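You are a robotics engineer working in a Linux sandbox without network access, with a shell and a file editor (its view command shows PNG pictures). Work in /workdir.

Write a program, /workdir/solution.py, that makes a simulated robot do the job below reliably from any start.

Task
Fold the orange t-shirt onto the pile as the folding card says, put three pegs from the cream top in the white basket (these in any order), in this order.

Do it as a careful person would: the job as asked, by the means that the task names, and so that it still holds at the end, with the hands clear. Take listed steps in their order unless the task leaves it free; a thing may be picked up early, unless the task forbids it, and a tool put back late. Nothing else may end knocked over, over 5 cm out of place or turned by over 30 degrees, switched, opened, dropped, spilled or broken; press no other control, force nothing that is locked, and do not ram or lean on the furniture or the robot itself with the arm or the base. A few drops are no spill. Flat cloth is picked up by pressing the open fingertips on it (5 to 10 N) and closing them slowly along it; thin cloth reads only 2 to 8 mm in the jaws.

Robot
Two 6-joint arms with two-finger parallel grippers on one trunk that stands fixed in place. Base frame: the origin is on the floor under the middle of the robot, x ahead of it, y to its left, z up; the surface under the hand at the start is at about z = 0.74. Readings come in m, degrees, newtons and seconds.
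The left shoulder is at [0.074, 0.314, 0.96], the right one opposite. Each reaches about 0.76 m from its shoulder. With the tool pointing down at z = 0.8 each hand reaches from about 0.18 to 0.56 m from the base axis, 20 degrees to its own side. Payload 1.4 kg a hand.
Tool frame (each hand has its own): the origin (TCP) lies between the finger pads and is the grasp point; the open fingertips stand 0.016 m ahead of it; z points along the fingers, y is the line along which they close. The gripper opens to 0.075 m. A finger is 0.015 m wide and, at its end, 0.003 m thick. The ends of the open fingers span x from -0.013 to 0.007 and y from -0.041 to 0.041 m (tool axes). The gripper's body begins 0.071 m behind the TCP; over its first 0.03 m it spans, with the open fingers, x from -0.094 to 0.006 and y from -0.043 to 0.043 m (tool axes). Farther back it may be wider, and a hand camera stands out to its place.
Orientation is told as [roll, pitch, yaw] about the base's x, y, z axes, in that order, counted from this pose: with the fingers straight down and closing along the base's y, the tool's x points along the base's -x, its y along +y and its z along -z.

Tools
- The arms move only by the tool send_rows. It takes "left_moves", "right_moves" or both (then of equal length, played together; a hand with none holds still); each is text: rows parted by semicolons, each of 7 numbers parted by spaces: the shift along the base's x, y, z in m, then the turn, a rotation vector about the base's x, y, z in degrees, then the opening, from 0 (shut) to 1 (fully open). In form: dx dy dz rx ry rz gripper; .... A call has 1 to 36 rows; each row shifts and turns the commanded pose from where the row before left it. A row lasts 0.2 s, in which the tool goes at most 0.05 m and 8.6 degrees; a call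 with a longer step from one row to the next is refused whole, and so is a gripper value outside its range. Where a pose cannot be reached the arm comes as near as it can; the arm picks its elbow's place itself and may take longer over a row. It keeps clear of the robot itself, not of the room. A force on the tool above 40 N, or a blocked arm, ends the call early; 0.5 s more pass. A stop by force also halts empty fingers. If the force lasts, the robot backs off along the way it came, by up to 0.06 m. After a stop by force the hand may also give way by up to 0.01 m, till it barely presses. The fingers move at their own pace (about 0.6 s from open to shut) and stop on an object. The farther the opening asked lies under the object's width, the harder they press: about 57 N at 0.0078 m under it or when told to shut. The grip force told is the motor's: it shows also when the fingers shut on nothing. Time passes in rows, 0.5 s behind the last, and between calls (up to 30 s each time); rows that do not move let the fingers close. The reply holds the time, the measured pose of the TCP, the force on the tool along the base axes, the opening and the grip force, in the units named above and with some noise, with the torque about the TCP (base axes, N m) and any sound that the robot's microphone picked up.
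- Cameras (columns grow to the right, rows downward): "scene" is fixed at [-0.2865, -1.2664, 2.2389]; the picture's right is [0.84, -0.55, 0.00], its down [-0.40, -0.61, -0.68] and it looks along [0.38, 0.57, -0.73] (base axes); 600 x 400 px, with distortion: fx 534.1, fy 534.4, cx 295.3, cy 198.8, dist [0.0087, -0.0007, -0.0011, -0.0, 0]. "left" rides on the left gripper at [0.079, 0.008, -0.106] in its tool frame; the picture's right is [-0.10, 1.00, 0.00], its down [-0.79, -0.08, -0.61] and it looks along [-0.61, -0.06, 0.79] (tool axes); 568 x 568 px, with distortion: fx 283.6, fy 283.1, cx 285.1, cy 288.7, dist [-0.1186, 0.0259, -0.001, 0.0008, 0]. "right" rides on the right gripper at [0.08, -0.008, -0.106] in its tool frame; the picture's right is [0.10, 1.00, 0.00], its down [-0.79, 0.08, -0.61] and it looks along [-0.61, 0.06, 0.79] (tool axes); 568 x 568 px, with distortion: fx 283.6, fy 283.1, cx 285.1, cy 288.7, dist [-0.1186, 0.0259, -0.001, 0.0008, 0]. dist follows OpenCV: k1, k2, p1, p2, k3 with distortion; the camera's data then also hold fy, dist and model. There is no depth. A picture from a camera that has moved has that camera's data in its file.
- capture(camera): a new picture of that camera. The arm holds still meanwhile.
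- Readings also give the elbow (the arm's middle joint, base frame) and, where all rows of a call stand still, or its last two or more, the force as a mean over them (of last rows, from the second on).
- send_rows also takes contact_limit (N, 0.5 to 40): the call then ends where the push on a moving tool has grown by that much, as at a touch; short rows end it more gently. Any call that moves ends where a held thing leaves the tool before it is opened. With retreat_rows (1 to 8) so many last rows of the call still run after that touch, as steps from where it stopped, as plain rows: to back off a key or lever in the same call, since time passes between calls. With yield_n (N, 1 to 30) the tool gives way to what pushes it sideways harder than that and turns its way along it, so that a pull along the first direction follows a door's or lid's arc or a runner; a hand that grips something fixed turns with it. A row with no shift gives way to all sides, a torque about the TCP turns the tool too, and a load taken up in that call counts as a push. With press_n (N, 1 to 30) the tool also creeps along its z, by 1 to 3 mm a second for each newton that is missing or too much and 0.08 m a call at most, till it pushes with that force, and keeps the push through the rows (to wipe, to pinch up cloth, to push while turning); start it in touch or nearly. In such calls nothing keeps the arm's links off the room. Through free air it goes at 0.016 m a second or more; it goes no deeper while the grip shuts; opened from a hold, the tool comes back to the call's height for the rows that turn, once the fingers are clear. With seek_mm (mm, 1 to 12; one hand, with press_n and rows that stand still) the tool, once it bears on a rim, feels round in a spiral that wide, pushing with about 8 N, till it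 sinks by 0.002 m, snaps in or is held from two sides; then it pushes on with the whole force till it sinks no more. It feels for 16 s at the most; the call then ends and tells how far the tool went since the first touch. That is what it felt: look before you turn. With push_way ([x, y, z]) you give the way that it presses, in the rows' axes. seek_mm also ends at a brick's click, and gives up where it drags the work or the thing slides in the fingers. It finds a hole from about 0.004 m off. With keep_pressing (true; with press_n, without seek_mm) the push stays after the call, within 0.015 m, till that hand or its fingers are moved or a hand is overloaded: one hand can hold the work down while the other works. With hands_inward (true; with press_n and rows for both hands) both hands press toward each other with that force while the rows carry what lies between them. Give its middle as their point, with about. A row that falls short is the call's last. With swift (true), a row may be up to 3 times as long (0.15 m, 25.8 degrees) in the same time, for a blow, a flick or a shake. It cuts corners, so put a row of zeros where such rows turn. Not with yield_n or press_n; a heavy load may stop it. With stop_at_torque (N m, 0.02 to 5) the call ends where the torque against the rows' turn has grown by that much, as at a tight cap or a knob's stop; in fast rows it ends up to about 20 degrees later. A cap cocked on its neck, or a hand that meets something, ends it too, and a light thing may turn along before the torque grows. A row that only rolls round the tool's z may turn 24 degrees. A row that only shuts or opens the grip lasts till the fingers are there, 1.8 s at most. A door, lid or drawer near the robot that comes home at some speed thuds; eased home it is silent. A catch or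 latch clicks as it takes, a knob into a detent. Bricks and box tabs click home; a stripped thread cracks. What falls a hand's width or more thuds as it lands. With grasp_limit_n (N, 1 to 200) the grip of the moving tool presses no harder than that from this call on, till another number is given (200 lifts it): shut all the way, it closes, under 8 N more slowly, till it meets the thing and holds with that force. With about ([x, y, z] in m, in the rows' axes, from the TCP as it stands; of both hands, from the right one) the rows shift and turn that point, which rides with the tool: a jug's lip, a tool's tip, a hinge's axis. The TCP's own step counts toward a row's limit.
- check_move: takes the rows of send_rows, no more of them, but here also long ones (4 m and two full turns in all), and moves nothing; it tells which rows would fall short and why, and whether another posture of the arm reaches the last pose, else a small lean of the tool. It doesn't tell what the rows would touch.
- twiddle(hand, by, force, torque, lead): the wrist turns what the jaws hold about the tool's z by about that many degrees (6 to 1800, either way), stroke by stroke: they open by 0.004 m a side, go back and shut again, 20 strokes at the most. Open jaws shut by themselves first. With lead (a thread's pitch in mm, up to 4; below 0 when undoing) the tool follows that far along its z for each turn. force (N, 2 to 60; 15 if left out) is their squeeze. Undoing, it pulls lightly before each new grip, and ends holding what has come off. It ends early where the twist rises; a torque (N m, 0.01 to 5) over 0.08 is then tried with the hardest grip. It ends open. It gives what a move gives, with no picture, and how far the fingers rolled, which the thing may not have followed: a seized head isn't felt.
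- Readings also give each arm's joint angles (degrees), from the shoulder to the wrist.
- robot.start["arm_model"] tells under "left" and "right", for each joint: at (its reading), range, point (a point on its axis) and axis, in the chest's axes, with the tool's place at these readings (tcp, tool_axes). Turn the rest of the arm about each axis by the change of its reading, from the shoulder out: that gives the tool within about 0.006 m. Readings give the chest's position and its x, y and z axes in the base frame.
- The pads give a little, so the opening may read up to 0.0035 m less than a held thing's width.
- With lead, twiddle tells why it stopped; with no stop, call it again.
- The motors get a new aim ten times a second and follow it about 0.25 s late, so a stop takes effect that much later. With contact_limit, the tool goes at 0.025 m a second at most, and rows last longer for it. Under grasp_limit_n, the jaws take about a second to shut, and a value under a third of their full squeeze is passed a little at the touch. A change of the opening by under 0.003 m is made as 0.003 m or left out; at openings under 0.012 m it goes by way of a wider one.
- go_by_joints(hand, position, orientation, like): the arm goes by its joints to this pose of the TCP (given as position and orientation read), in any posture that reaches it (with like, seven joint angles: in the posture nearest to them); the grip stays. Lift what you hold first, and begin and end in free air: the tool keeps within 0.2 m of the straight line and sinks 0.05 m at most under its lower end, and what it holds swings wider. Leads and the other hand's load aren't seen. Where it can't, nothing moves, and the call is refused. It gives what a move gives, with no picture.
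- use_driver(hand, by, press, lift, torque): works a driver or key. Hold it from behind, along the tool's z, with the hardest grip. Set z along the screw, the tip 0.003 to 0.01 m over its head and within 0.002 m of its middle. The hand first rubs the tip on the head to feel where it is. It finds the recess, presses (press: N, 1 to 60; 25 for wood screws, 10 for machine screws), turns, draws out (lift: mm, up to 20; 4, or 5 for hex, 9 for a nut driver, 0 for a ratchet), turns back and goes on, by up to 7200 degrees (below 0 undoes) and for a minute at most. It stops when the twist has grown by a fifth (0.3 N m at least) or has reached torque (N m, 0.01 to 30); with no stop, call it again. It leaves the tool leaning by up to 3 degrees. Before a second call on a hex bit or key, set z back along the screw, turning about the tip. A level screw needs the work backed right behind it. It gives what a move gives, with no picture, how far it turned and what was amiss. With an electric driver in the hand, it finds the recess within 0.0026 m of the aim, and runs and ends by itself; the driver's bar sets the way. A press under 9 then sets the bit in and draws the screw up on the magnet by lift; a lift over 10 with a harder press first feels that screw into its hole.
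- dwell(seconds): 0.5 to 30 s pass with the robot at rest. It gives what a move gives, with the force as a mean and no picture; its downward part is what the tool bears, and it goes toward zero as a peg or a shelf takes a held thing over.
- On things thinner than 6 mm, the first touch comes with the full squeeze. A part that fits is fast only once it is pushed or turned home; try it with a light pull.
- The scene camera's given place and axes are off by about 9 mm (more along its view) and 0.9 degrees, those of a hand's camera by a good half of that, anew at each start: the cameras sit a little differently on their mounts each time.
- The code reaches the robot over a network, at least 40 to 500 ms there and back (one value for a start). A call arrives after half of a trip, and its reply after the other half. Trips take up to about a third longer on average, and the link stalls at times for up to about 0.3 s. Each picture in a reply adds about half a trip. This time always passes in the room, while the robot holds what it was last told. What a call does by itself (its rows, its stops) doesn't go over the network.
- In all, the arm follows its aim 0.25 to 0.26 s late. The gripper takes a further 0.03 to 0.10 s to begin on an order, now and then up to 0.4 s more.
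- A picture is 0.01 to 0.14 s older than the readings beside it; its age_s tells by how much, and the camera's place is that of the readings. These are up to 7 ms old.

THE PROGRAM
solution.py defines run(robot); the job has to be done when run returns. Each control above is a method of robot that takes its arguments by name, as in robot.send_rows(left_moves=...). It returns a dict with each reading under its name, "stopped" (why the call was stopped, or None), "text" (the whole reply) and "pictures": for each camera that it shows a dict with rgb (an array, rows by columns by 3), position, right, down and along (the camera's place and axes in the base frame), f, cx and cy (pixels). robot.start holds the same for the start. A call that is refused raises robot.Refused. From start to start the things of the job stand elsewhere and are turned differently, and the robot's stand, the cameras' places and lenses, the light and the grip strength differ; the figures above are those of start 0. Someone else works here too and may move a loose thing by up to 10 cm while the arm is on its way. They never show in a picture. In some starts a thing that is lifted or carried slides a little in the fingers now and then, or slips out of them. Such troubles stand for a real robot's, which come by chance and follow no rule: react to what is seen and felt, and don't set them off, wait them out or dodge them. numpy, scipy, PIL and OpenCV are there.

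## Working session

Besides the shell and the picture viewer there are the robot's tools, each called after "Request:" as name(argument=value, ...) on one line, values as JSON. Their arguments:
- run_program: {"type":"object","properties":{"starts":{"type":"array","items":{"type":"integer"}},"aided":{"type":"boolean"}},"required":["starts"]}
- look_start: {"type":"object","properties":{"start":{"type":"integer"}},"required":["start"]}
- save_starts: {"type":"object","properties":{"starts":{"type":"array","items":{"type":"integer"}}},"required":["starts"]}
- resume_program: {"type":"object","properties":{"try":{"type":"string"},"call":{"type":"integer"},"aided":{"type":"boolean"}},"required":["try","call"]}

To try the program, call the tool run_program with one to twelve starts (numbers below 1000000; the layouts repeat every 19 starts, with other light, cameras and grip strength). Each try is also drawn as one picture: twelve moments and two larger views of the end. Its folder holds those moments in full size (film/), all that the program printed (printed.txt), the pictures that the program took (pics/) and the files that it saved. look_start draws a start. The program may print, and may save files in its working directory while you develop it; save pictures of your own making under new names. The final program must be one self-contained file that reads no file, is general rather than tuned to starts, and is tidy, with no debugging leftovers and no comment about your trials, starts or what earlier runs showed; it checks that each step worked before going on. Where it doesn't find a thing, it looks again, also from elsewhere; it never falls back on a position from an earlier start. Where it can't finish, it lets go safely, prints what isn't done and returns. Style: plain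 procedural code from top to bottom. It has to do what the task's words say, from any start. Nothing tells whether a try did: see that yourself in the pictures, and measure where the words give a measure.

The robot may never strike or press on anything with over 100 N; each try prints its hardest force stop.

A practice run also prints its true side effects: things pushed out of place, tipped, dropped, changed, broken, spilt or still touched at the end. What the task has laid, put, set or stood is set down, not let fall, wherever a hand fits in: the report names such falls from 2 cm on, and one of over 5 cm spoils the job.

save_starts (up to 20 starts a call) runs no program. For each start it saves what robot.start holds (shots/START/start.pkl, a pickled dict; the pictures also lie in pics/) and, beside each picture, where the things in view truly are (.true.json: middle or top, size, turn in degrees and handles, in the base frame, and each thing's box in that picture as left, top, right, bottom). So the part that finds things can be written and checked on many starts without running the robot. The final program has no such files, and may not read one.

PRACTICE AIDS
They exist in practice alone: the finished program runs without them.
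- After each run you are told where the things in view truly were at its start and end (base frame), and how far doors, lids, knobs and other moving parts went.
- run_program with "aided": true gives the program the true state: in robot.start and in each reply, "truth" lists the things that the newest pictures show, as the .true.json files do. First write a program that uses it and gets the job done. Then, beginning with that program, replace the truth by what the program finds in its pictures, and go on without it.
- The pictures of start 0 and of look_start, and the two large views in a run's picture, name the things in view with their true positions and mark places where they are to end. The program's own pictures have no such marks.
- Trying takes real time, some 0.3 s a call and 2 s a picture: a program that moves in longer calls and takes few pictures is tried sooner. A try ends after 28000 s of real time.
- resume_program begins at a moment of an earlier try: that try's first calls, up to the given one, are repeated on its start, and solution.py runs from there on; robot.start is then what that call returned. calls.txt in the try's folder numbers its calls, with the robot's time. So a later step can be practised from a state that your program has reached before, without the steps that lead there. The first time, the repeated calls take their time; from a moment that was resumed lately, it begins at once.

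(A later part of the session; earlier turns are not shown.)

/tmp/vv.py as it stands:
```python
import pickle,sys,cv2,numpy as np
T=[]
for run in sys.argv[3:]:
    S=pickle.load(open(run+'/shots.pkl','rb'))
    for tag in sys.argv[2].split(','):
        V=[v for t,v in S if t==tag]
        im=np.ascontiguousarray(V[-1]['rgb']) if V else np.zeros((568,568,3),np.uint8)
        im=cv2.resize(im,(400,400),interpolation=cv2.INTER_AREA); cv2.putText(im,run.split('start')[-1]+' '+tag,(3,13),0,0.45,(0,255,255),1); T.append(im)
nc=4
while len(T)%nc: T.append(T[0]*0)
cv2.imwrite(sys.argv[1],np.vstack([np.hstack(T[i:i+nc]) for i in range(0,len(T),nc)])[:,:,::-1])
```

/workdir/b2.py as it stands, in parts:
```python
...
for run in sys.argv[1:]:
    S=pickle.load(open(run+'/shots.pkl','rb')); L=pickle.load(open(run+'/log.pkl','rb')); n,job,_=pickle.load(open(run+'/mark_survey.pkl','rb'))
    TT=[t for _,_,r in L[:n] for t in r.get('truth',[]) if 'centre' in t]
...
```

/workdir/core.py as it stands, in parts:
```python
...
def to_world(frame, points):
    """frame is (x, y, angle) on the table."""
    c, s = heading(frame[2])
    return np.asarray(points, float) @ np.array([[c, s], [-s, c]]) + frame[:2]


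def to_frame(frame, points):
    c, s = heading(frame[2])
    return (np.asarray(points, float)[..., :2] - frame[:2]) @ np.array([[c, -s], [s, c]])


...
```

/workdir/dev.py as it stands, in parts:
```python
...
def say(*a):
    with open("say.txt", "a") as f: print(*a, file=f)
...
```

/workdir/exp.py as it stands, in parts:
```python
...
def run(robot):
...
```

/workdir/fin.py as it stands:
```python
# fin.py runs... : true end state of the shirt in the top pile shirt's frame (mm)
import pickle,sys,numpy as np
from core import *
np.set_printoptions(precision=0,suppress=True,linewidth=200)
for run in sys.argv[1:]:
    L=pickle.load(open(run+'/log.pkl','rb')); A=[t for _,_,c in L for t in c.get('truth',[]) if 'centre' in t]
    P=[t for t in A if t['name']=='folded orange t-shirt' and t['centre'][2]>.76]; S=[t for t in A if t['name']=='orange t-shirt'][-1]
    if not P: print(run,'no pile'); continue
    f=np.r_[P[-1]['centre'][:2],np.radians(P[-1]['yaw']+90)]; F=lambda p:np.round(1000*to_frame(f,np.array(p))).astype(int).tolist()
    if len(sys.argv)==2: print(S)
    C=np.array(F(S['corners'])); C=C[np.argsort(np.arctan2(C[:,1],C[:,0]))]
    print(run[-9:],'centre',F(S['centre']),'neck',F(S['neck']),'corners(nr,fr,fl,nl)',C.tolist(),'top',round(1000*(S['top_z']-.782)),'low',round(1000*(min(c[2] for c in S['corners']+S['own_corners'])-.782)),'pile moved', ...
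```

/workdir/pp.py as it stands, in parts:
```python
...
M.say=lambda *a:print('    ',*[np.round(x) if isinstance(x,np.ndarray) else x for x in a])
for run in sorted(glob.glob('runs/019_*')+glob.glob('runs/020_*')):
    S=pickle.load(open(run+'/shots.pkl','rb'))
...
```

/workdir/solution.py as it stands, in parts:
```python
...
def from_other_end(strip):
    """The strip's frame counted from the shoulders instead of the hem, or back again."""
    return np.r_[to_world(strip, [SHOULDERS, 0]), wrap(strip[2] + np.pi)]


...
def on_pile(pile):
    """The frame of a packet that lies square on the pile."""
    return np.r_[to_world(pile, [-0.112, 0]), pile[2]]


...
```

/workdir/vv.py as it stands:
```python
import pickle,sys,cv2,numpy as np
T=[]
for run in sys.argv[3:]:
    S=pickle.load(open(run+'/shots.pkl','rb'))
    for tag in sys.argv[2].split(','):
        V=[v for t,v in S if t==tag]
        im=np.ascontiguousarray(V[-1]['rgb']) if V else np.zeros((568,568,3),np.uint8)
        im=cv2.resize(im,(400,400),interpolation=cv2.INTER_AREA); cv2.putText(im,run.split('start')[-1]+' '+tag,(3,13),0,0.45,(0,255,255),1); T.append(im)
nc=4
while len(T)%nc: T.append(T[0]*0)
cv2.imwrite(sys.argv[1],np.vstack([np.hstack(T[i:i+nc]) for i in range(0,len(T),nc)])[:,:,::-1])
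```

```bash
cd /workdir; for f in core consts cloth see fold half xfer pegs exp; do cp $f.py old/${f}_022.py; done; R=$(ls -d runs/022_*); python3 fin.py $R; python3 tw.py $R; for r in $R; do echo $r; grep -hE "^(NEAR|WIDTH|TURNED|pinched|PACKET|SQUARE|TROUBLE|astray|tow lean)" $r/say.txt | cut -c1-150; done; python3 ctop.py v/a.png 4 0.0014 packet:right,staged:right,done,patted:right:0 $R
```

```text
2_start21 centre [2, 19] neck [110, 0] corners(nr,fr,fl,nl) [[-105, -73], [93, -80], [101, 132], [-98, 103]] top 36 low -21 pile moved [0. 0.] 0.0
2_start28 centre [-3, -12] neck [109, -15] corners(nr,fr,fl,nl) [[-98, -99], [102, -94], [100, 85], [-108, 75]] top 35 low 3 pile moved [0. 0.] 0.0
2_start32 centre [-9, 28] neck [101, 15] corners(nr,fr,fl,nl) [[-90, -77], [93, -62], [46, 163], [-48, 170]] top 48 low -39 pile moved [0. 0.] 1.0
2_start50 centre [7, 13] neck [110, 1] corners(nr,fr,fl,nl) [[-102, -85], [123, -75], [94, 142], [-99, 92]] top 34 low -36 pile moved [ 0. -1.] 0.0
2_start62 centre [-7, 0] neck [102, 13] corners(nr,fr,fl,nl) [[-90, -94], [124, -39], [68, 124], [-109, 79]] top 38 low -7 pile moved [0. 0.] 0.0
2_start64 centre [-1, 1] neck [109, 6] corners(nr,fr,fl,nl) [[-97, -97], [112, -66], [111, 104], [-113, 89]] top 46 low -1 pile moved [ 0. -1.] 0.0
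022 21 COM [102   7] neck [226   7] corners [[-2, -85], [212, -84], [214, 108], [2, 91]] ang [ 42. -23.] tip [116. -62.] lean 0.46 bend 0.45 dist 0.42 final [ 55. -44.]
022 28 COM [102  -8] neck [221  -6] corners [[-1, -87], [213, -89], [204, 79], [1, 87]] ang [-24. -11.] tip [117. -62.] lean 0.41 bend 0.02 dist 0.54 final [38. 59.]
022 32 COM [103   7] neck [224   5] corners [[-2, -75], [220, -69], [214, 96], [-3, 89]] ang [30.  6.] tip [114. -51.] lean 0.24 bend 0.19 dist 0.40 final [  28. -170.]
022 50 COM [106   0] neck [231  13] corners [[-1, -94], [225, -75], [218, 99], [1, 83]] ang [ 79. -11.] tip [117. -64.] lean 0.35 bend -0.04 dist 0.53 final [144. -16.]
022 62 COM [104  -7] neck [212 -11] corners [[1, -85], [205, -95], [202, 96], [19, 89]] ang [  -8. -103.] tip [120. -66.] lean 0.47 bend -0.05 dist 0.53 final [251. 108.]
022 64 COM [108  -1] neck [238   1] corners [[1, -92], [222, -96], [226, 97], [2, 94]] ang [-2. -5.] tip [116. -65.] lean 0.47 bend 0.07 dist 0.46 final [104.  86.]
runs/022_start21
pinched [0.0028, 0.0024] [48.8, 51.0] l [1.5 0.7 0.1] rot [-0.1 -0.6  0.3] r [ 6.2 -1.4  0.6] rot [-1.5  0.  -0. ]
NEAR [0.0808 0.0933]
pinched [0.0018, 0.0032] [50.9, 44.7] l [-9.6 -1.4 -4. ] rot [ 0.8  0.9 -0.9] r [-0.6 -0.7 -0.3] rot [ 0.1 -0.3  0.4]
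WIDTH [0.1682 0.1913]
WIDTH [0.1737 0.1921]
TURNED [  8.085   -4.842  -10.5191]
pinched [0.0046, 0.0038] [51.1, 50.9] l [ 1.4  3.7 -0.7] rot [-1.   0.5  0.2] r [-1.3 -2.2 -0.3] rot [-0.4  0.9  0.2]
PACKET [ 0.3465 -0.1789 -0.0317] [  3.4083  -2.6928 -21.2061] 240 [0.0901 0.0939] [0.0976 0.0872] 12
PACKET [ 0.3698 -0.2115  0.22  ] [-0.8475  0.8225 -2.8901] 193 [0.0895 0.0912] [0.0925 0.0848] 12
tow lean 0.5
pinched [0.0066] [29.8] r [-3.   5.  -0.8] rot [-1.9  1.   0.2]
SQUARE 14 [ 6.5856 12.1895] -19.971640014101844 true ([2.0, 19.0], 55, -44, 'top', 36) pile [-1.9702 -1.5542 -0.3734]
runs/022_start28
pinched [0.0029, 0.0029] [60.0, 56.0] l [ 4.6 -0.3 -1.4] rot [-1.3 -0.   0.4] r [-2.9  1.6 -0.6] rot [-1.9 -0.4  0. ]
NEAR [0.0732 0.0955]
pinched [0.0022, 0.0021] [59.8, 60.1] l [-7.8  2.7 -1.9] rot [ 1.3  0.7 -0.6] r [4.1 1.3 0.8] rot [ 0.5 -0.4 -0.2]
WIDTH [0.1813 0.1898]
WIDTH [0.1823 0.1888]
TURNED [ 4.9324 -8.5388 55.9513]
pinched [0.0035, 0.0032] [58.6, 59.6] l [6.4 3.6 0.2] rot [-2.7  1.1 -0.3] r [9.  3.1 0.5] rot [ 1.   0.1 -0.5]
PACKET [ 0.3574 -0.1189  0.2196] [ 9.2703  1.7514 13.6561] 246 [0.0938 0.0865] [0.0952 0.091 ] 11
PACKET [ 0.3606 -0.0984 -0.0703] [-1.3462  0.8854 45.7653] 241 [0.0909 0.0894] [0.0914 0.0914] 12
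tow lean 0.44
pinched [0.0074] [47.8] r [1.1 8.4 0.8] rot [-3.   0.8 -0.2]
SQUARE 18 [  5.2969 -11.8314] 60.928425431787936 true ([-3.0, -12.0], 38, 59, 'top', 35) pile [-2.7382 -4.7915 -3.2598]
runs/022_start32
pinched [0.0023, 0.003] [52.1, 47.9] l [ 1.9 -2.2 -0.2] rot [0.7 0.2 0.2] r [6.1 0.9 0.7] rot [-1.6  0.4  0.2]
astray l [ -4.5  24.1 -20. ] rot [-3.6 -5.7 -1.3]
astray r [-13.9  -1.5 -14.9] rot [2.  0.2 0.4]
NEAR [0.0654 0.0853]
pinched [0.002, 0.0033] [60.2, 48.6] l [-9.7  0.8 -1.9] rot [ 0.8  1.8 -0.9] r [-1.9  0.9  0.2] rot [ 0.2 -0.5 -0.7]
WIDTH [0.1561 0.1824]
WIDTH [0.158  0.1804]
TURNED [  9.2658   2.766  -35.0604]
pinched [0.0046, 0.004] [59.4, 60.3] l [ 4.1  1.4 -0.5] rot [-1.8  1.7  0.8] r [ 3.2  0.4 -0.8] rot [0.8 0.6 0.5]
PACKET [ 0.3462 -0.1155 -0.0273] [1.9503 4.9332 7.7242] 193 [0.0727 0.077 ] [0.0949 0.0922] 11
PACKET [ 0.3662 -0.1427  0.1594] [-13.5225 -37.7776 162.699 ] 108 [0.0832 0.0863] [0.0767 0.0854] 12
tow lean 0.24
pinched [0.0083] [45.4] r [-0.5  6.   0.3] rot [-1.5  0.1  0.1]
SQUARE 14 [0.9455 0.3499] 107.60021310821183 true ([-9.0, 28.0], 28, -170, 'top', 48) pile [ 1.459  -4.6689 12.0205]
runs/022_start50
pinched [0.0022, 0.0027] [55.2, 54.8] l [ 6.2 -0.9  0.1] rot [-1.3 -0.   0.2] r [ 6.8 -1.4  0.8] rot [-1.7 -0.5  0.2]
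NEAR [0.0795 0.1026]
pinched [0.0018, 0.0032] [55.1, 55.6] l [-13.3   1.9  -2.1] rot [ 1.9  1.3 -0.8] r [ 0.2  0.8 -0.1] rot [ 0.3 -0.3 -0.5]
WIDTH [0.1617 0.2012]
WIDTH [0.1646 0.1982]
TURNED [  5.8781   1.4891 -31.3457]
pinched [0.0034, 0.0021] [54.9, 55.1] l [ 4.7 -1.5  0.6] rot [-1.3  0.7  0.1] r [ 2.1  0.7 -1.2] rot [0.9 1.  0.4]
pinched [0.0072] [9.6] r [ 2.1 -4.6 -1.5] rot [ 0.6  1.4 -0.1]
PACKET [ 0.3725 -0.0093 -0.1331] [ 10.43   -18.0771  48.2046] 234 [0.0859 0.0954] [0.0945 0.0934] 12
PACKET [ 0.4081 -0.0139 -0.0791] [-3.6486 -0.0281 -9.0383] 218 [0.079  0.0873] [0.097  0.0824] 12
tow lean 0.36
pinched [0.0086] [41.4] r [ 1.7  1.5 -0. ] rot [-1.2  0.1 -0.6]
SQUARE 10 [ 9.9402 -1.4749] -0.476327191161148 true ([7.0, 13.0], 144, -16, 'top', 34) pile [ 2.4247 -3.6858  1.5479]
TROUBLE a peg has slipped out of the fingers Traceback (most recent call last):
runs/022_start62
pinched [0.0032, 0.0018] [49.9, 39.3] l [ 5.9 -2.6 -1.5] rot [-1.7 -0.  -0.1] r [-2.3 -1.   0.2] rot [ 1.4  0.7 -0.3]
NEAR [0.077 0.104]
pinched [0.0041, 0.002] [18.0, 36.7] l [ 0.   2.3 -0.3] rot [-0.8  0.5  0.8] r [ 3.2  0.8 -0. ] rot [ 0.5 -0.3 -0. ]
WIDTH [0.1665 0.1966]
WIDTH [0.1633 0.1968]
TURNED [  5.8082 -12.5464  67.1589]
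pinched [0.0029, 0.004] [50.2, 49.8] l [ 5.4  3.3 -1.5] rot [-1.7  1.1  0.2] r [3.8 1.5 0.4] rot [ 0.2  0.4 -0.1]
PACKET [ 0.3646 -0.1191  0.2924] [ 15.811  -16.7957  75.2842] 173 [0.0955 0.0846] [0.0772 0.0873] 12
PACKET [ 0.239  -0.1172  0.1754] [  0.6717   8.7586 -13.1974] 167 [0.0836 0.0827] [0.0862 0.0958] 12
tow lean 0.5
pinched [0.0067] [17.8] r [1.4 4.2 1.9] rot [-1.4  0.6  0.2]
SQUARE 23 [ 3.3761 -6.0557] 154.17797353314907 true ([-7.0, -0.0], 250, 100, 'top', 38) pile [ -8.6558  -7.4561 -18.0993]
runs/022_start64
pinched [0.0021, 0.0025] [55.7, 55.7] l [ 4.7 -0.3 -0.4] rot [-1.4  0.  -0. ] r [-7.  -1.   0.5] rot [-1.7 -0.2 -0. ]
NEAR [0.0898 0.0863]
pinched [0.0032, 0.0017] [54.2, 56.0] l [-10.9   3.2  -1.8] rot [ 1.8  1.3 -0.6] r [-5.6 -1.3 -1.4] rot [-0.4  1.4 -0.3]
WIDTH [0.1708 0.1917]
WIDTH [0.1787 0.1898]
TURNED [ 5.0838  0.6068 37.5685]
pinched [0.0027, 0.0046] [55.9, 55.5] l [ 3.7  4.  -1.1] rot [-1.6  0.8  0.4] r [ 3.  -0.4  0.8] rot [0.3 0.5 0.3]
PACKET [ 0.4103 -0.147   0.2147] [15.8755 -8.335  27.1708] 258 [0.0945 0.0923] [0.0961 0.0895] 12
PACKET [ 0.3591 -0.155   0.2403] [ 3.735  -3.1664 58.0785] 290 [0.0936 0.0905] [0.0922 0.0879] 12
tow lean 0.5
pinched [0.0088] [40.9] r [-1.5  1.  -0.3] rot [-0.8  0.7 -0.3]
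SQUARE 11 [ 5.4969 -2.3981] 52.5685338486637 true ([-1.0, 1.0], 104, 86, 'top', 46) pile [ -8.6538  -3.2166 -17.7777]
```

View /workdir/v/a.png

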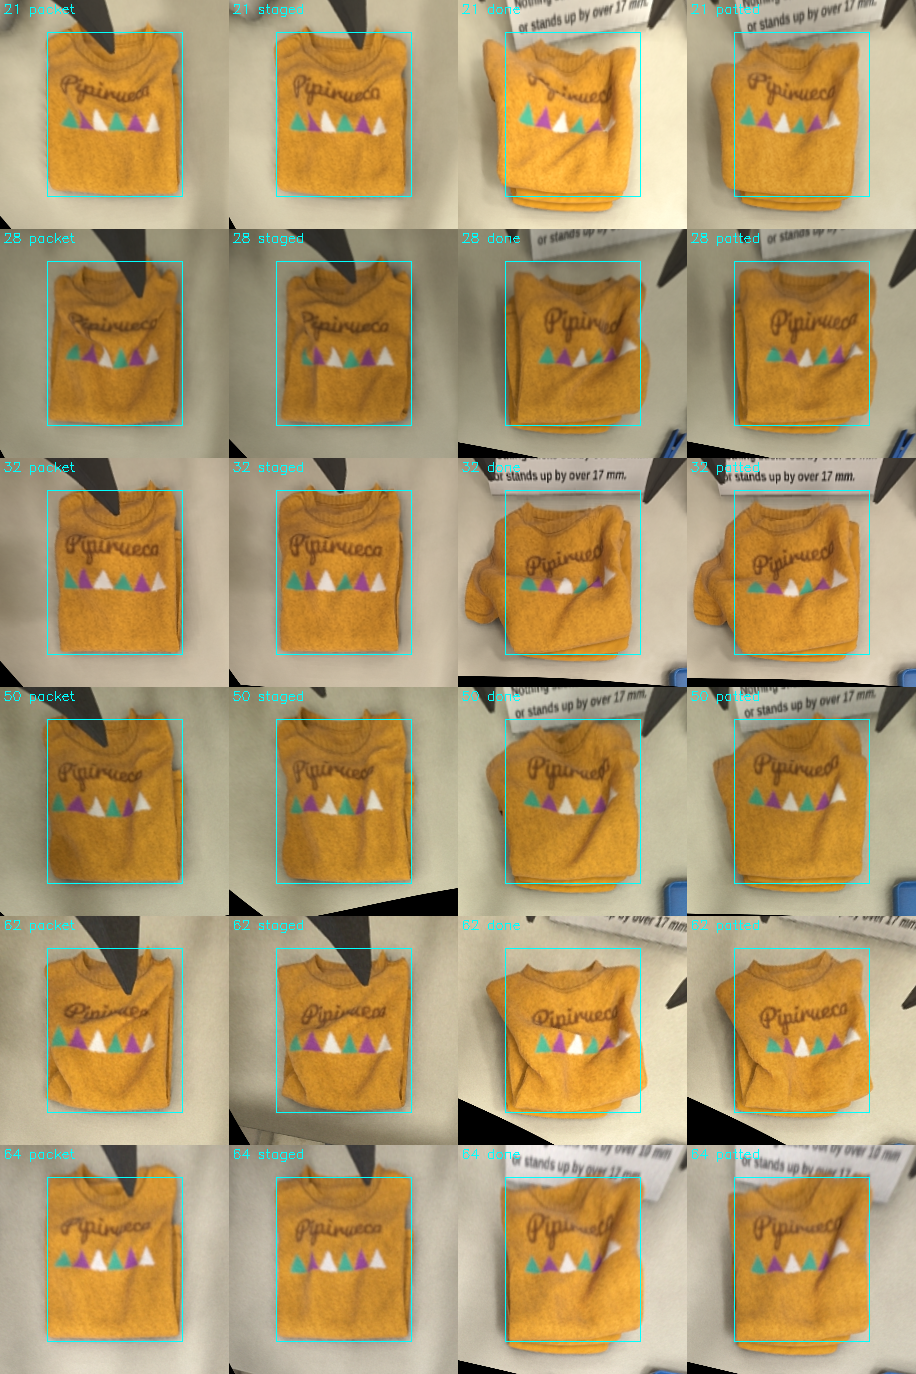

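```bash
cd /workdir && python3 - <<'E'
import pickle,glob,numpy as np,subprocess
for r in sorted(glob.glob('runs/019_*')+glob.glob('runs/02[012]_*')):
    try:
        m=pickle.load(open(r+'/mark_survey.pkl','rb'))
    except Exception as e: print(r,e); continue
    a=m[2]['shirt'][2]
    o=subprocess.run(['python3','fin.py',r],capture_output=True,text=True).stdout.strip()
    s=open(r+'/say.txt').read()
    v=[l for l in s.split('\n') if l.startswith('variant')][0]
    lift=v.split("'lift': ")[1][:5] if "'lift'" in v else ''
    p=[l for l in s.split('\n') if l.startswith('pinched')][-1][8:18]
    print(r[5:8],'L%d'%(int(r.split('start')[1])%19),'+y' if np.sin(a)>0 else '-y',lift,p,o[2:].replace('corners(nr,fr,fl,nl)','').split('pile')[0])
E
python3 vv.py v/b.png tow runs/022_*
```

```text
019 L8 -y 0.08, [0.005] [5 name': 'orange t-shirt', 'centre': [0.362, -0.343, 0.793], 'corners': [[0.295, -0.444, 0.797], [0.485, -0.416, 0.794], [0.428, -0.228, 0.787], [0.252, -0.275, 0.797]], 'top_z': 0.812, 'own_corners': [[0.44, -0.286, 0.792], [0.458, -0.357, 0.793], [0.378, -0.285, 0.792], [0.382, -0.371, 0.796]], 'lies_open': 0.28, 'neck': [0.473, -0.336, 0.783]}
9_start27 centre [-17, 8] neck [92, -14]  [[-107, -73], [83, -95], [77, 102], [-105, 102]] top 30 low 5 
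019 L14 +y 0.08, [0.0067] [ name': 'orange t-shirt', 'centre': [0.544, -0.597, 0.792], 'corners': [[0.487, -0.701, 0.793], [0.674, -0.662, 0.792], [0.616, -0.489, 0.799], [0.428, -0.542, 0.787]], 'top_z': 0.818, 'own_corners': [[0.615, -0.542, 0.797], [0.631, -0.623, 0.791], [0.561, -0.564, 0.801], [0.53, -0.532, 0.788]], 'lies_open': 0.26, 'neck': [0.655, -0.569, 0.783]}
9_start33 centre [-8, 31] neck [106, 30]  [[-90, -55], [101, -65], [89, 117], [-106, 114]] top 36 low 5 
019 L17 +y 0.11, [0.0046] [ name': 'orange t-shirt', 'centre': [0.498, -0.502, 0.788], 'corners': [[0.591, -0.608, 0.802], [0.635, -0.458, 0.773], [0.437, -0.379, 0.757], [0.382, -0.564, 0.788]], 'top_z': 0.811, 'own_corners': [[0.596, -0.519, 0.792], [0.555, -0.574, 0.79], [0.533, -0.542, 0.787], [0.447, -0.382, 0.745]], 'lies_open': 0.32, 'neck': [0.619, -0.507, 0.79]}
9_start36 centre [-7, 25] neck [111, 49]  [[-105, -63], [109, -55], [115, 101], [-96, 130]] top 29 low -37 
019 L0 +y 0.08, [0.0057] [ name': 'orange t-shirt', 'centre': [0.385, -0.489, 0.794], 'corners': [[0.284, -0.564, 0.786], [0.498, -0.572, 0.786], [0.484, -0.399, 0.789], [0.289, -0.398, 0.79]], 'top_z': 0.82, 'own_corners': [[0.465, -0.48, 0.792], [0.45, -0.529, 0.79], [0.413, -0.457, 0.806], [0.42, -0.459, 0.797]], 'lies_open': 0.27, 'neck': [0.497, -0.479, 0.783]}
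9_start38 centre [-13, 15] neck [99, 28]  [[-111, -64], [103, -64], [83, 108], [-112, 102]] top 38 low 4 
019 L2 +y 0.06, [0.0058] [ name': 'orange t-shirt', 'centre': [0.469, -0.671, 0.793], 'corners': [[0.561, -0.78, 0.791], [0.591, -0.608, 0.792], [0.395, -0.565, 0.781], [0.356, -0.736, 0.787]], 'top_z': 0.814, 'own_corners': [[0.558, -0.666, 0.793], [0.537, -0.728, 0.793], [0.506, -0.634, 0.801], [0.497, -0.6, 0.789]], 'lies_open': 0.27, 'neck': [0.575, -0.703, 0.783]}
9_start40 centre [-3, 21] neck [106, 4]  [[-106, -59], [103, -74], [109, 100], [-91, 115]] top 32 low -1 
019 L3 -y 0.11, [0.0053] [ name': 'orange t-shirt', 'centre': [0.359, -0.382, 0.793], 'corners': [[0.286, -0.484, 0.786], [0.479, -0.461, 0.787], [0.424, -0.265, 0.778], [0.242, -0.311, 0.79]], 'top_z': 0.812, 'own_corners': [[0.438, -0.315, 0.792], [0.449, -0.392, 0.788], [0.367, -0.39, 0.793], [0.388, -0.414, 0.797]], 'lies_open': 0.28, 'neck': [0.469, -0.378, 0.783]}
9_start60 centre [-16, 9] neck [93, -6]  [[-105, -79], [89, -90], [69, 113], [-119, 99]] top 30 low -4 
020 L1 +y 0.1,  [0.0049] [ name': 'orange t-shirt', 'centre': [0.441, -0.592, 0.794], 'corners': [[0.527, -0.683, 0.796], [0.564, -0.506, 0.785], [0.354, -0.501, 0.79], [0.325, -0.663, 0.792]], 'top_z': 0.819, 'own_corners': [[0.496, -0.575, 0.79], [0.486, -0.623, 0.791], [0.5, -0.583, 0.794], [0.506, -0.599, 0.783]], 'lies_open': 0.27, 'neck': [0.542, -0.62, 0.783]}
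0_start20 centre [-2, 0] neck [103, 1]  [[-94, -100], [106, -63], [92, 117], [-111, 64]] top 37 low 1 
020 L5 -y 0.1,  [0.0] [33. name': 'orange t-shirt', 'centre': [0.44, -0.07, 0.747], 'corners': [[0.263, -0.176, 0.747], [0.682, -0.1, 0.742], [0.645, 0.066, 0.753], [0.241, -0.032, 0.745]], 'top_z': 0.763, 'own_corners': [[0.656, 0.009, 0.755], [0.663, -0.041, 0.755], [0.324, -0.05, 0.763], [0.355, -0.117, 0.751]], 'lies_open': 0.51, 'neck': [0.253, -0.12, 0.743]}
0_start24 centre [109, 532] neck [-85, 526]  [[338, 449], [339, 619], [-77, 614], [-88, 469]] top -19 low -40 
020 L7 -y 0.1,  [0.0038] [ name': 'orange t-shirt', 'centre': [0.515, -0.523, 0.78], 'corners': [[0.581, -0.655, 0.799], [0.648, -0.503, 0.782], [0.451, -0.378, 0.744], [0.343, -0.516, 0.745]], 'top_z': 0.823, 'own_corners': [[0.646, -0.494, 0.788], [0.63, -0.565, 0.783], [0.484, -0.457, 0.76], [0.439, -0.498, 0.775]], 'lies_open': 0.35, 'neck': [0.391, -0.44, 0.742]}
0_start26 centre [-29, 70] neck [-135, 175]  [[10, -72], [105, 64], [-64, 224], [-197, 110]] top 41 low -38 
020 L10 +y 0.1,  [0.006] [4 name': 'orange t-shirt', 'centre': [0.466, -0.645, 0.791], 'corners': [[0.439, -0.772, 0.763], [0.607, -0.657, 0.777], [0.498, -0.508, 0.793], [0.332, -0.633, 0.797]], 'top_z': 0.814, 'own_corners': [[0.508, -0.568, 0.79], [0.551, -0.64, 0.791], [0.465, -0.613, 0.793], [0.468, -0.558, 0.79]], 'lies_open': 0.29, 'neck': [0.56, -0.577, 0.783]}
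0_start29 centre [-15, -31] neck [99, -12]  [[-95, -134], [106, -104], [73, 78], [-131, 38]] top 32 low -19 
020 L12 +y 0.1,  [0.0052] [ name': 'orange t-shirt', 'centre': [0.486, -0.547, 0.793], 'corners': [[0.404, -0.66, 0.794], [0.59, -0.62, 0.788], [0.568, -0.43, 0.758], [0.373, -0.478, 0.797]], 'top_z': 0.819, 'own_corners': [[0.547, -0.521, 0.797], [0.541, -0.573, 0.796], [0.546, -0.546, 0.787], [0.539, -0.456, 0.777]], 'lies_open': 0.29, 'neck': [0.565, -0.523, 0.783]}
0_start31 centre [-10, 5] neck [68, 30]  [[-90, -110], [95, -66], [70, 123], [-124, 72]] top 37 low -24 
020 L4 +y 0.1,  [0.0059] [ name': 'orange t-shirt', 'centre': [0.383, -0.386, 0.793], 'corners': [[0.293, -0.481, 0.791], [0.491, -0.464, 0.791], [0.473, -0.279, 0.81], [0.28, -0.304, 0.79]], 'top_z': 0.813, 'own_corners': [[0.479, -0.35, 0.79], [0.473, -0.418, 0.788], [0.399, -0.33, 0.795], [0.433, -0.408, 0.789]], 'lies_open': 0.27, 'neck': [0.487, -0.376, 0.784]}
0_start42 centre [-16, -2] neck [88, 8]  [[-106, -97], [92, -80], [74, 105], [-119, 80]] top 31 low 6 
021 L5 -y 0.1,  [0.0041] [ name': 'orange t-shirt', 'centre': [0.439, -0.577, 0.785], 'corners': [[0.547, -0.686, 0.797], [0.548, -0.524, 0.785], [0.383, -0.433, 0.742], [0.308, -0.576, 0.793]], 'top_z': 0.811, 'own_corners': [[0.445, -0.469, 0.756], [0.465, -0.481, 0.749], [0.495, -0.565, 0.796], [0.477, -0.543, 0.791]], 'lies_open': 0.32, 'neck': [0.549, -0.581, 0.784]}
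1_start43 centre [-6, 41] neck [99, 10]  [[72, -91], [112, 66], [-26, 194], [-133, 73]] top 29 low -40 
021 L7 -y 0.1,  [0.004] [5 name': 'orange t-shirt', 'centre': [0.563, -0.575, 0.794], 'corners': [[0.48, -0.674, 0.783], [0.662, -0.661, 0.781], [0.66, -0.477, 0.788], [0.463, -0.491, 0.792]], 'top_z': 0.819, 'own_corners': [[0.623, -0.542, 0.791], [0.621, -0.579, 0.792], [0.611, -0.65, 0.804], [0.585, -0.519, 0.798]], 'lies_open': 0.27, 'neck': [0.674, -0.567, 0.782]}
1_start45 centre [8, 8] neck [119, -4]  [[-90, -75], [91, -94], [121, 87], [-75, 108]] top 37 low -1 
021 L9 -y 0.1,  [0.0045] [ name': 'orange t-shirt', 'centre': [0.435, -0.639, 0.792], 'corners': [[0.523, -0.75, 0.791], [0.554, -0.557, 0.787], [0.346, -0.535, 0.784], [0.344, -0.733, 0.792]], 'top_z': 0.821, 'own_corners': [[0.506, -0.593, 0.791], [0.495, -0.703, 0.79], [0.475, -0.652, 0.786], [0.509, -0.582, 0.793]], 'lies_open': 0.3, 'neck': [0.549, -0.66, 0.778]}
1_start47 centre [4, 7] neck [120, -1]  [[-76, -96], [103, -94], [114, 101], [-95, 102]] top 39 low 2 
021 L10 +y 0.1,  [0.0065] [ name': 'orange t-shirt', 'centre': [0.467, -0.618, 0.793], 'corners': [[0.429, -0.749, 0.792], [0.608, -0.646, 0.79], [0.507, -0.477, 0.786], [0.334, -0.587, 0.786]], 'top_z': 0.816, 'own_corners': [[0.515, -0.549, 0.791], [0.541, -0.623, 0.795], [0.486, -0.581, 0.795], [0.488, -0.546, 0.794]], 'lies_open': 0.3, 'neck': [0.569, -0.557, 0.783]}
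1_start48 centre [-3, -12] neck [116, -6]  [[-98, -110], [108, -103], [99, 94], [-106, 78]] top 34 low 4 
021 L13 +y 0.1,  [0.0053] [ name': 'orange t-shirt', 'centre': [0.467, -0.548, 0.79], 'corners': [[0.568, -0.648, 0.788], [0.56, -0.453, 0.778], [0.431, -0.388, 0.749], [0.392, -0.647, 0.795]], 'top_z': 0.818, 'own_corners': [[0.536, -0.534, 0.792], [0.529, -0.571, 0.791], [0.532, -0.6, 0.794], [0.445, -0.384, 0.741]], 'lies_open': 0.33, 'neck': [0.584, -0.571, 0.783]}
1_start51 centre [-7, -2] neck [111, -19]  [[-77, -105], [99, -97], [81, 97], [-51, 156]] top 36 low -41 
021 L16 -y 0.1,  [0.0053] [ name': 'orange t-shirt', 'centre': [0.473, -0.505, 0.793], 'corners': [[0.53, -0.624, 0.782], [0.605, -0.461, 0.785], [0.409, -0.386, 0.787], [0.354, -0.554, 0.796]], 'top_z': 0.816, 'own_corners': [[0.544, -0.494, 0.79], [0.521, -0.553, 0.794], [0.536, -0.51, 0.788], [0.496, -0.545, 0.802]], 'lies_open': 0.28, 'neck': [0.57, -0.558, 0.783]}
1_start54 centre [-9, -2] neck [101, -14]  [[-101, -92], [88, -90], [97, 89], [-113, 85]] top 34 low 0 
022 L2 +y 0.1,  [0.0066] [ name': 'orange t-shirt', 'centre': [0.482, -0.641, 0.792], 'corners': [[0.549, -0.758, 0.784], [0.604, -0.553, 0.761], [0.404, -0.537, 0.791], [0.357, -0.706, 0.786]], 'top_z': 0.818, 'own_corners': [[0.55, -0.637, 0.794], [0.522, -0.692, 0.79], [0.528, -0.619, 0.799], [0.537, -0.563, 0.781]], 'lies_open': 0.3, 'neck': [0.583, -0.684, 0.783]}
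2_start21 centre [2, 19] neck [110, 0]  [[-105, -73], [93, -80], [101, 132], [-98, 103]] top 36 low -21 
022 L9 -y 0.1,  [0.0074] [ name': 'orange t-shirt', 'centre': [0.427, -0.658, 0.794], 'corners': [[0.524, -0.748, 0.785], [0.538, -0.57, 0.796], [0.33, -0.562, 0.795], [0.325, -0.736, 0.797]], 'top_z': 0.817, 'own_corners': [[0.504, -0.612, 0.791], [0.482, -0.697, 0.792], [0.486, -0.707, 0.793], [0.457, -0.654, 0.806]], 'lies_open': 0.29, 'neck': [0.538, -0.67, 0.783]}
2_start28 centre [-3, -12] neck [109, -15]  [[-98, -99], [102, -94], [100, 85], [-108, 75]] top 35 low 3 
022 L13 +y 0.1,  [0.0083] [ name': 'orange t-shirt', 'centre': [0.466, -0.519, 0.79], 'corners': [[0.381, -0.621, 0.783], [0.565, -0.612, 0.786], [0.526, -0.386, 0.743], [0.432, -0.375, 0.751]], 'top_z': 0.83, 'own_corners': [[0.54, -0.437, 0.767], [0.524, -0.56, 0.79], [0.514, -0.558, 0.794], [0.446, -0.374, 0.745]], 'lies_open': 0.31, 'neck': [0.575, -0.536, 0.783]}
2_start32 centre [-9, 28] neck [101, 15]  [[-90, -77], [93, -62], [46, 163], [-48, 170]] top 48 low -39 
022 L12 +y 0.1,  [0.0086] [ name': 'orange t-shirt', 'centre': [0.502, -0.538, 0.79], 'corners': [[0.39, -0.632, 0.795], [0.615, -0.63, 0.782], [0.594, -0.412, 0.748], [0.399, -0.456, 0.788]], 'top_z': 0.816, 'own_corners': [[0.564, -0.502, 0.791], [0.537, -0.585, 0.79], [0.55, -0.521, 0.788], [0.525, -0.446, 0.746]], 'lies_open': 0.31, 'neck': [0.605, -0.554, 0.783]}
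2_start50 centre [7, 13] neck [110, 1]  [[-102, -85], [123, -75], [94, 142], [-99, 92]] top 34 low -36 
022 L5 -y 0.1,  [0.0067] [ name': 'orange t-shirt', 'centre': [0.447, -0.615, 0.794], 'corners': [[0.387, -0.725, 0.789], [0.584, -0.623, 0.782], [0.492, -0.477, 0.775], [0.33, -0.561, 0.787]], 'top_z': 0.82, 'own_corners': [[0.503, -0.577, 0.789], [0.5, -0.609, 0.793], [0.503, -0.649, 0.794], [0.497, -0.554, 0.791]], 'lies_open': 0.28, 'neck': [0.55, -0.577, 0.783]}
2_start62 centre [-7, 0] neck [102, 13]  [[-90, -94], [124, -39], [68, 124], [-109, 79]] top 38 low -7 
022 L7 -y 0.1,  [0.0088] [ name': 'orange t-shirt', 'centre': [0.555, -0.583, 0.794], 'corners': [[0.477, -0.696, 0.784], [0.678, -0.63, 0.782], [0.647, -0.462, 0.781], [0.429, -0.516, 0.79]], 'top_z': 0.828, 'own_corners': [[0.597, -0.541, 0.793], [0.612, -0.621, 0.791], [0.607, -0.531, 0.785], [0.615, -0.613, 0.794]], 'lies_open': 0.29, 'neck': [0.662, -0.559, 0.783]}
2_start64 centre [-1, 1] neck [109, 6]  [[-97, -97], [112, -66], [111, 104], [-113, 89]] top 46 low -1 
```

View /workdir/v/b.png

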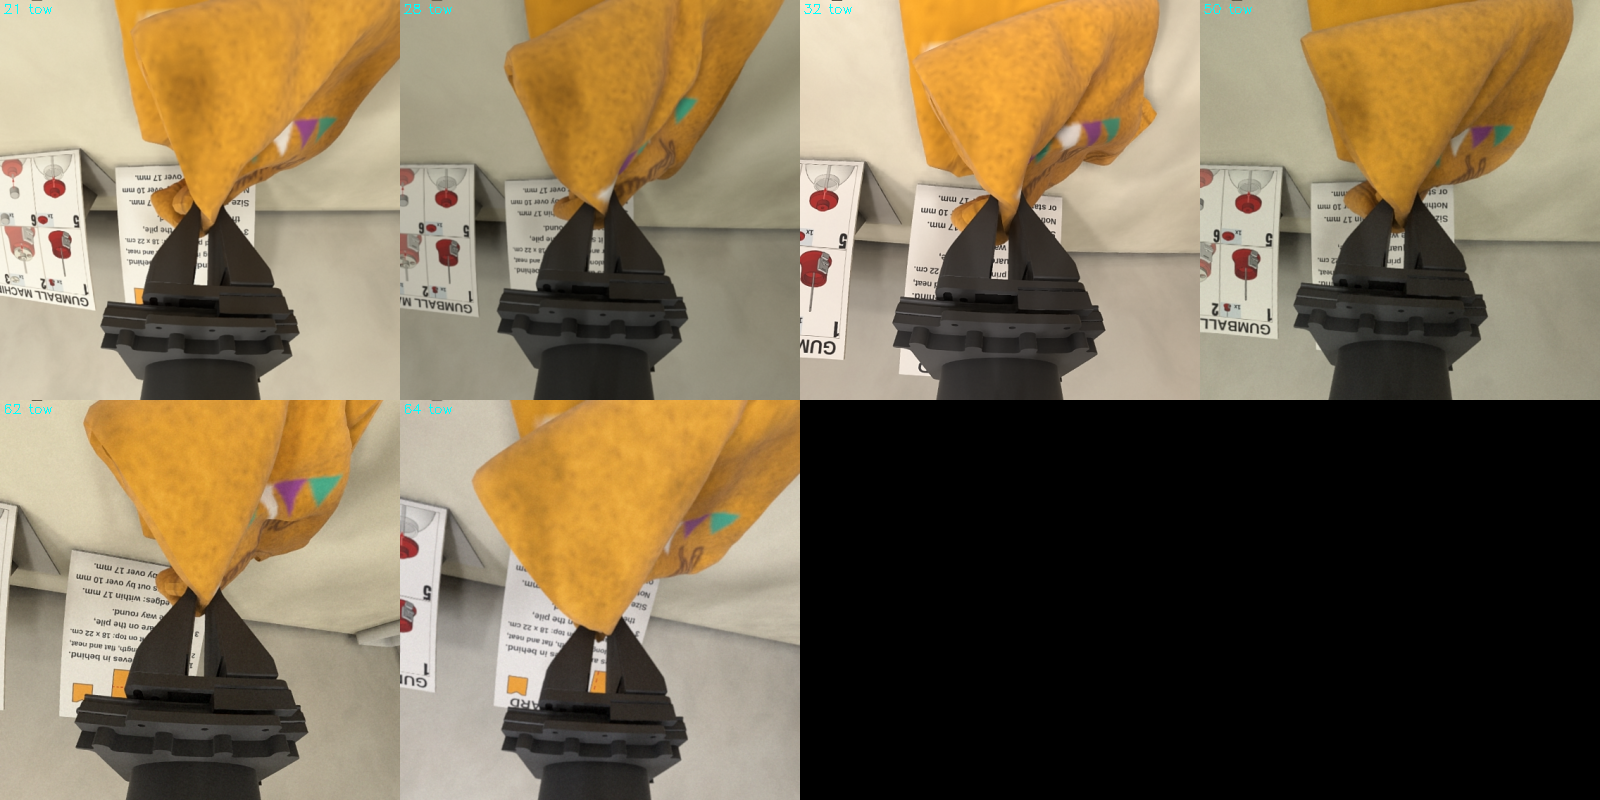

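```bash
cd /workdir && cat > tips.py <<'E'
# sleeve tips in the strip/packet frame at each mark
import sys,pickle,numpy as np
from core import *
import importlib.util
spec=importlib.util.spec_from_file_location('sol','/workdir/solution.py'); M=importlib.util.module_from_spec(spec); spec.loader.exec_module(M)
for r in sys.argv[1:]:
    L=pickle.load(open(r+'/log.pkl','rb')); out=[]
    m=pickle.load(open(r+'/mark_survey.pkl','rb')); job=m[1]; a=m[2]['shirt'][2]
    for tag in ('far','turned','half','staged','done','patted'):
        try: n,j,e=pickle.load(open(f'{r}/mark_{tag}.pkl','rb'))
        except: continue
        T=[t for _,_,x in L[:n+1] for t in x.get('truth',[]) if t['name']=='orange t-shirt' and 'own_corners' in t][-1]
        P=to_world(job['first'],to_frame(job['true0'],np.array(T['own_corners'])))
        f=e.get('shirt') if 'shirt' in e else M.on_pile(e['pile'])
        if tag=='far': f=M.from_other_end(f)
        uv=to_frame(f,P)*1000
        if tag in('far','turned'): uv[:,0]=431-uv[:,0]-210
        out.append(tag[:4]+' '+' '.join('%d,%d'%tuple(p) for p in uv[[2,3]])+' h '+' '.join('%d'%p[1] for p in uv[:2]))
    print(r[5:8],r.split('start')[1],'+y' if np.sin(a)>0 else '-y',' | '.join(out))
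E
python3 tips.py runs/019_* runs/02[012]_* 2>&1 | cut -c1-260; python3 fin.py runs/018_* runs/019_* | grep -o "start[0-9]* centre.*" | cut -c1-170
```

```text
019 27 -y far 121,67 115,-22 h 27 -26 | turn 124,59 115,-26 h 18 -39 | half 119,48 104,-36 h 30 -35 | stag 121,46 109,-36 h 32 -36 | done 114,50 98,-31 h 32 -36
019 33 +y far 127,27 135,-30 h 28 -23 | turn 125,32 133,-23 h 34 -14 | half 105,24 108,50 h 10 -27 | stag 105,36 104,63 h 24 -18 | done 121,45 105,80 h 57 -21
019 36 +y far 127,31 125,-45 h 26 -12 | turn 129,36 129,-38 h 33 -9 | half 147,-21 30,123 h 2 -33 | stag 148,-27 30,114 h -2 -38 | done 149,-8 20,118 h 31 -30
019 38 +y far 114,48 124,-41 h 26 -20 | turn 115,51 127,-34 h 35 -13 | half 121,41 125,34 h 16 -25 | stag 123,41 127,34 h 18 -26 | done 126,50 130,44 h 28 -21
019 40 +y far 120,36 129,-45 h 26 -16 | turn 120,37 129,-43 h 33 -16 | half 120,39 107,72 h 19 -23 | stag 119,44 103,73 h 28 -17 | done 131,51 113,82 h 36 -26
019 60 -y far 133,18 123,-28 h 22 -29 | turn 131,13 123,-33 h 14 -39 | half 103,-9 112,-37 h 15 -26 | stag 105,-5 112,-33 h 16 -26 | done 94,-8 110,-36 h 52 -24
020 20 +y far 150,-9 117,-47 h 10 -26 | turn 158,-8 130,-51 h 19 -17 | half 163,-14 174,-8 h 8 -27 | stag 163,-7 175,-2 h 13 -20 | done 170,19 175,8 h 26 -20 | patt 165,20 176,7 h 27 -21
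020 24 -y far 123,49 111,-21 h 31 -18 | turn 127,45 113,-26 h 23 -27
020 26 -y far 125,50 111,-21 h 30 -30 | turn 141,49 115,-18 h 23 -37 | half -81,42 -64,-30 h 37 -24 | stag -72,43 -54,-31 h 21 -41 | done 51,128 4,87 h 69 -3 | patt 52,125 1,92 h 65 -2
020 29 +y far 127,31 128,-35 h 32 -24 | turn 131,32 132,-33 h 37 -23 | half 105,20 154,64 h 33 -25 | stag 108,18 154,64 h 33 -26 | done 110,16 136,68 h 39 -41 | patt 112,17 139,65 h 38 -44
020 31 +y far 135,42 133,-31 h 44 -9 | turn 134,45 132,-26 h 61 -5 | half 172,-9 166,54 h 15 -27 | stag 170,-9 164,50 h 13 -24 | done 164,0 151,89 h 25 -25 | patt 165,2 152,92 h 27 -24
020 42 +y far 113,31 124,-50 h 21 -19 | turn 114,34 127,-42 h 29 -12 | half 100,38 131,-30 h 17 -23 | stag 102,33 136,-31 h 14 -24 | done 110,43 146,-26 h 33 -35 | patt 109,48 146,-27 h 31 -36
021 43 -y far 129,28 142,7 h 19 -4 | turn 127,15 139,-3 h 21 -7 | half 140,1 127,-19 h 23 0 | stag 142,0 129,-20 h 23 -1 | done 152,31 142,55 h 134 120 | patt 153,32 143,57 h 134 118
021 45 -y far 126,48 121,-31 h 13 -23 | turn 136,34 125,-26 h 15 -22 | half 149,-75 132,45 h 24 -3 | stag 146,-72 131,44 h 24 -1 | done 143,-81 147,48 h 18 -14 | patt 145,-81 147,51 h 21 -13
021 47 -y far 133,41 133,24 h 33 -49 | turn 134,27 132,10 h 43 -48 | half 147,-10 173,54 h 42 -46 | stag 149,-6 174,57 h 45 -48 | done 155,-12 184,59 h 47 -63 | patt 156,-11 183,61 h 49 -62
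021 48 +y far 121,16 129,-2 h 31 -27 | turn 125,18 133,0 h 37 -24 | half 132,17 157,43 h 31 -30 | stag 134,13 158,40 h 28 -34 | done 143,1 165,29 h 16 -60 | patt 145,0 164,30 h 16 -60
021 51 +y far 145,3 135,-46 h 0 -15 | turn 152,11 146,-37 h 16 -1 | half 169,-42 72,117 h 5 -12 | stag 168,-42 65,117 h 4 -10 | done 173,-50 78,160 h 13 -21 | patt 175,-52 78,158 h 12 -24
021 54 -y far 139,24 121,-26 h 22 -25 | turn 136,21 119,-28 h 17 -32 | half 169,19 141,-21 h 34 -18 | stag 169,8 142,-29 h 25 -28 | done 162,2 139,-44 h 19 -41 | patt 162,2 139,-44 h 20 -43
022 21 +y far 127,24 137,-18 h 20 -16 | turn 133,33 141,-8 h 21 -13 | half 143,46 152,66 h 5 -20 | stag 143,49 148,67 h 7 -16 | done 150,43 149,98 h 27 -26 | patt 152,48 148,105 h 36 -23
022 28 -y far 129,37 116,-32 h 27 -38 | turn 130,34 121,-34 h 34 -38 | half 170,-52 120,-10 h 23 -41 | stag 171,-52 121,-12 h 20 -42 | done 168,-59 130,-7 h 32 -48 | patt 169,-61 136,-10 h 34 -51
022 32 +y far 140,-13 122,-24 h 16 -15 | turn 152,-7 130,-23 h 22 -13 | half 155,-26 154,51 h 4 -23 | stag 155,-15 151,63 h 14 -12 | done 155,-12 78,167 h 108 -15 | patt 154,-13 77,166 h 108 -15
022 50 +y far 135,25 149,-8 h 16 -16 | turn 136,29 146,-5 h 22 -10 | half 156,24 161,65 h -5 -28 | stag 155,21 160,63 h -8 -28 | done 159,25 136,99 h 41 -39 | patt 168,28 140,102 h 47 -36
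022 62 -y far 125,41 125,-10 h 14 -12 | turn 127,37 129,-16 h 18 -11 | half 146,-52 167,27 h 7 -16 | stag 148,-60 169,22 h 2 -22 | done 140,-52 157,41 h 17 -13 | patt 140,-52 157,41 h 17 -12
022 64 -y far 123,19 115,-25 h 18 -22 | turn 122,17 118,-27 h 38 -20 | half 174,40 154,-34 h 27 -38 | stag 176,38 155,-37 h 25 -41 | done 161,37 150,-42 h 29 -49 | patt 163,40 155,-41 h 32 -48
start27 centre [37, 395] neck [131, 358] corners(nr,fr,fl,nl) [[127, 288], [148, 476], [-32, 510], [-67, 317]] top 4 low -36 pile moved [0. 0.] 0.0
start33 centre [-8, 13] neck [63, 17] corners(nr,fr,fl,nl) [[-94, -84], [96, -59], [105, 106], [-101, 103]] top 48 low 0 pile moved [  8. -20.] 1.0
start36 centre [-16, 47] neck [80, 47] corners(nr,fr,fl,nl) [[-108, -45], [63, -59], [115, 100], [-88, 147]] top 37 low -24 pile moved [ -6. -23.] 6.0
start38 centre [22, 408] neck [34, 358] corners(nr,fr,fl,nl) [[186, 342], [159, 523], [-29, 303], [-74, 483]] top 30 low -40 pile moved [0. 0.] 0.0
start40 centre [-3, 2] neck [66, -16] corners(nr,fr,fl,nl) [[-104, -83], [89, -99], [121, 87], [-76, 114]] top 42 low -10 pile moved [-1. -2.] -1.0
start60 centre [-15, 35] neck [79, 14] corners(nr,fr,fl,nl) [[-110, -55], [94, -59], [99, 123], [-105, 129]] top 36 low -27 pile moved [  4. -22.] 2.0
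start27 centre [-17, 8] neck [92, -14] corners(nr,fr,fl,nl) [[-107, -73], [83, -95], [77, 102], [-105, 102]] top 30 low 5 pile moved [0. 0.] 0.0
start33 centre [-8, 31] neck [106, 30] corners(nr,fr,fl,nl) [[-90, -55], [101, -65], [89, 117], [-106, 114]] top 36 low 5 pile moved [  5. -20.] 1.0
start36 centre [-7, 25] neck [111, 49] corners(nr,fr,fl,nl) [[-105, -63], [109, -55], [115, 101], [-96, 130]] top 29 low -37 pile moved [ 0. -1.] 0.0
start38 centre [-13, 15] neck [99, 28] corners(nr,fr,fl,nl) [[-111, -64], [103, -64], [83, 108], [-112, 102]] top 38 low 4 pile moved [ 0. -1.] 0.0
start40 centre [-3, 21] neck [106, 4] corners(nr,fr,fl,nl) [[-106, -59], [103, -74], [109, 100], [-91, 115]] top 32 low -1 pile moved [ -7. -33.] 5.0
start60 centre [-16, 9] neck [93, -6] corners(nr,fr,fl,nl) [[-105, -79], [89, -90], [69, 113], [-119, 99]] top 30 low -4 pile moved [0. 0.] 0.0
```

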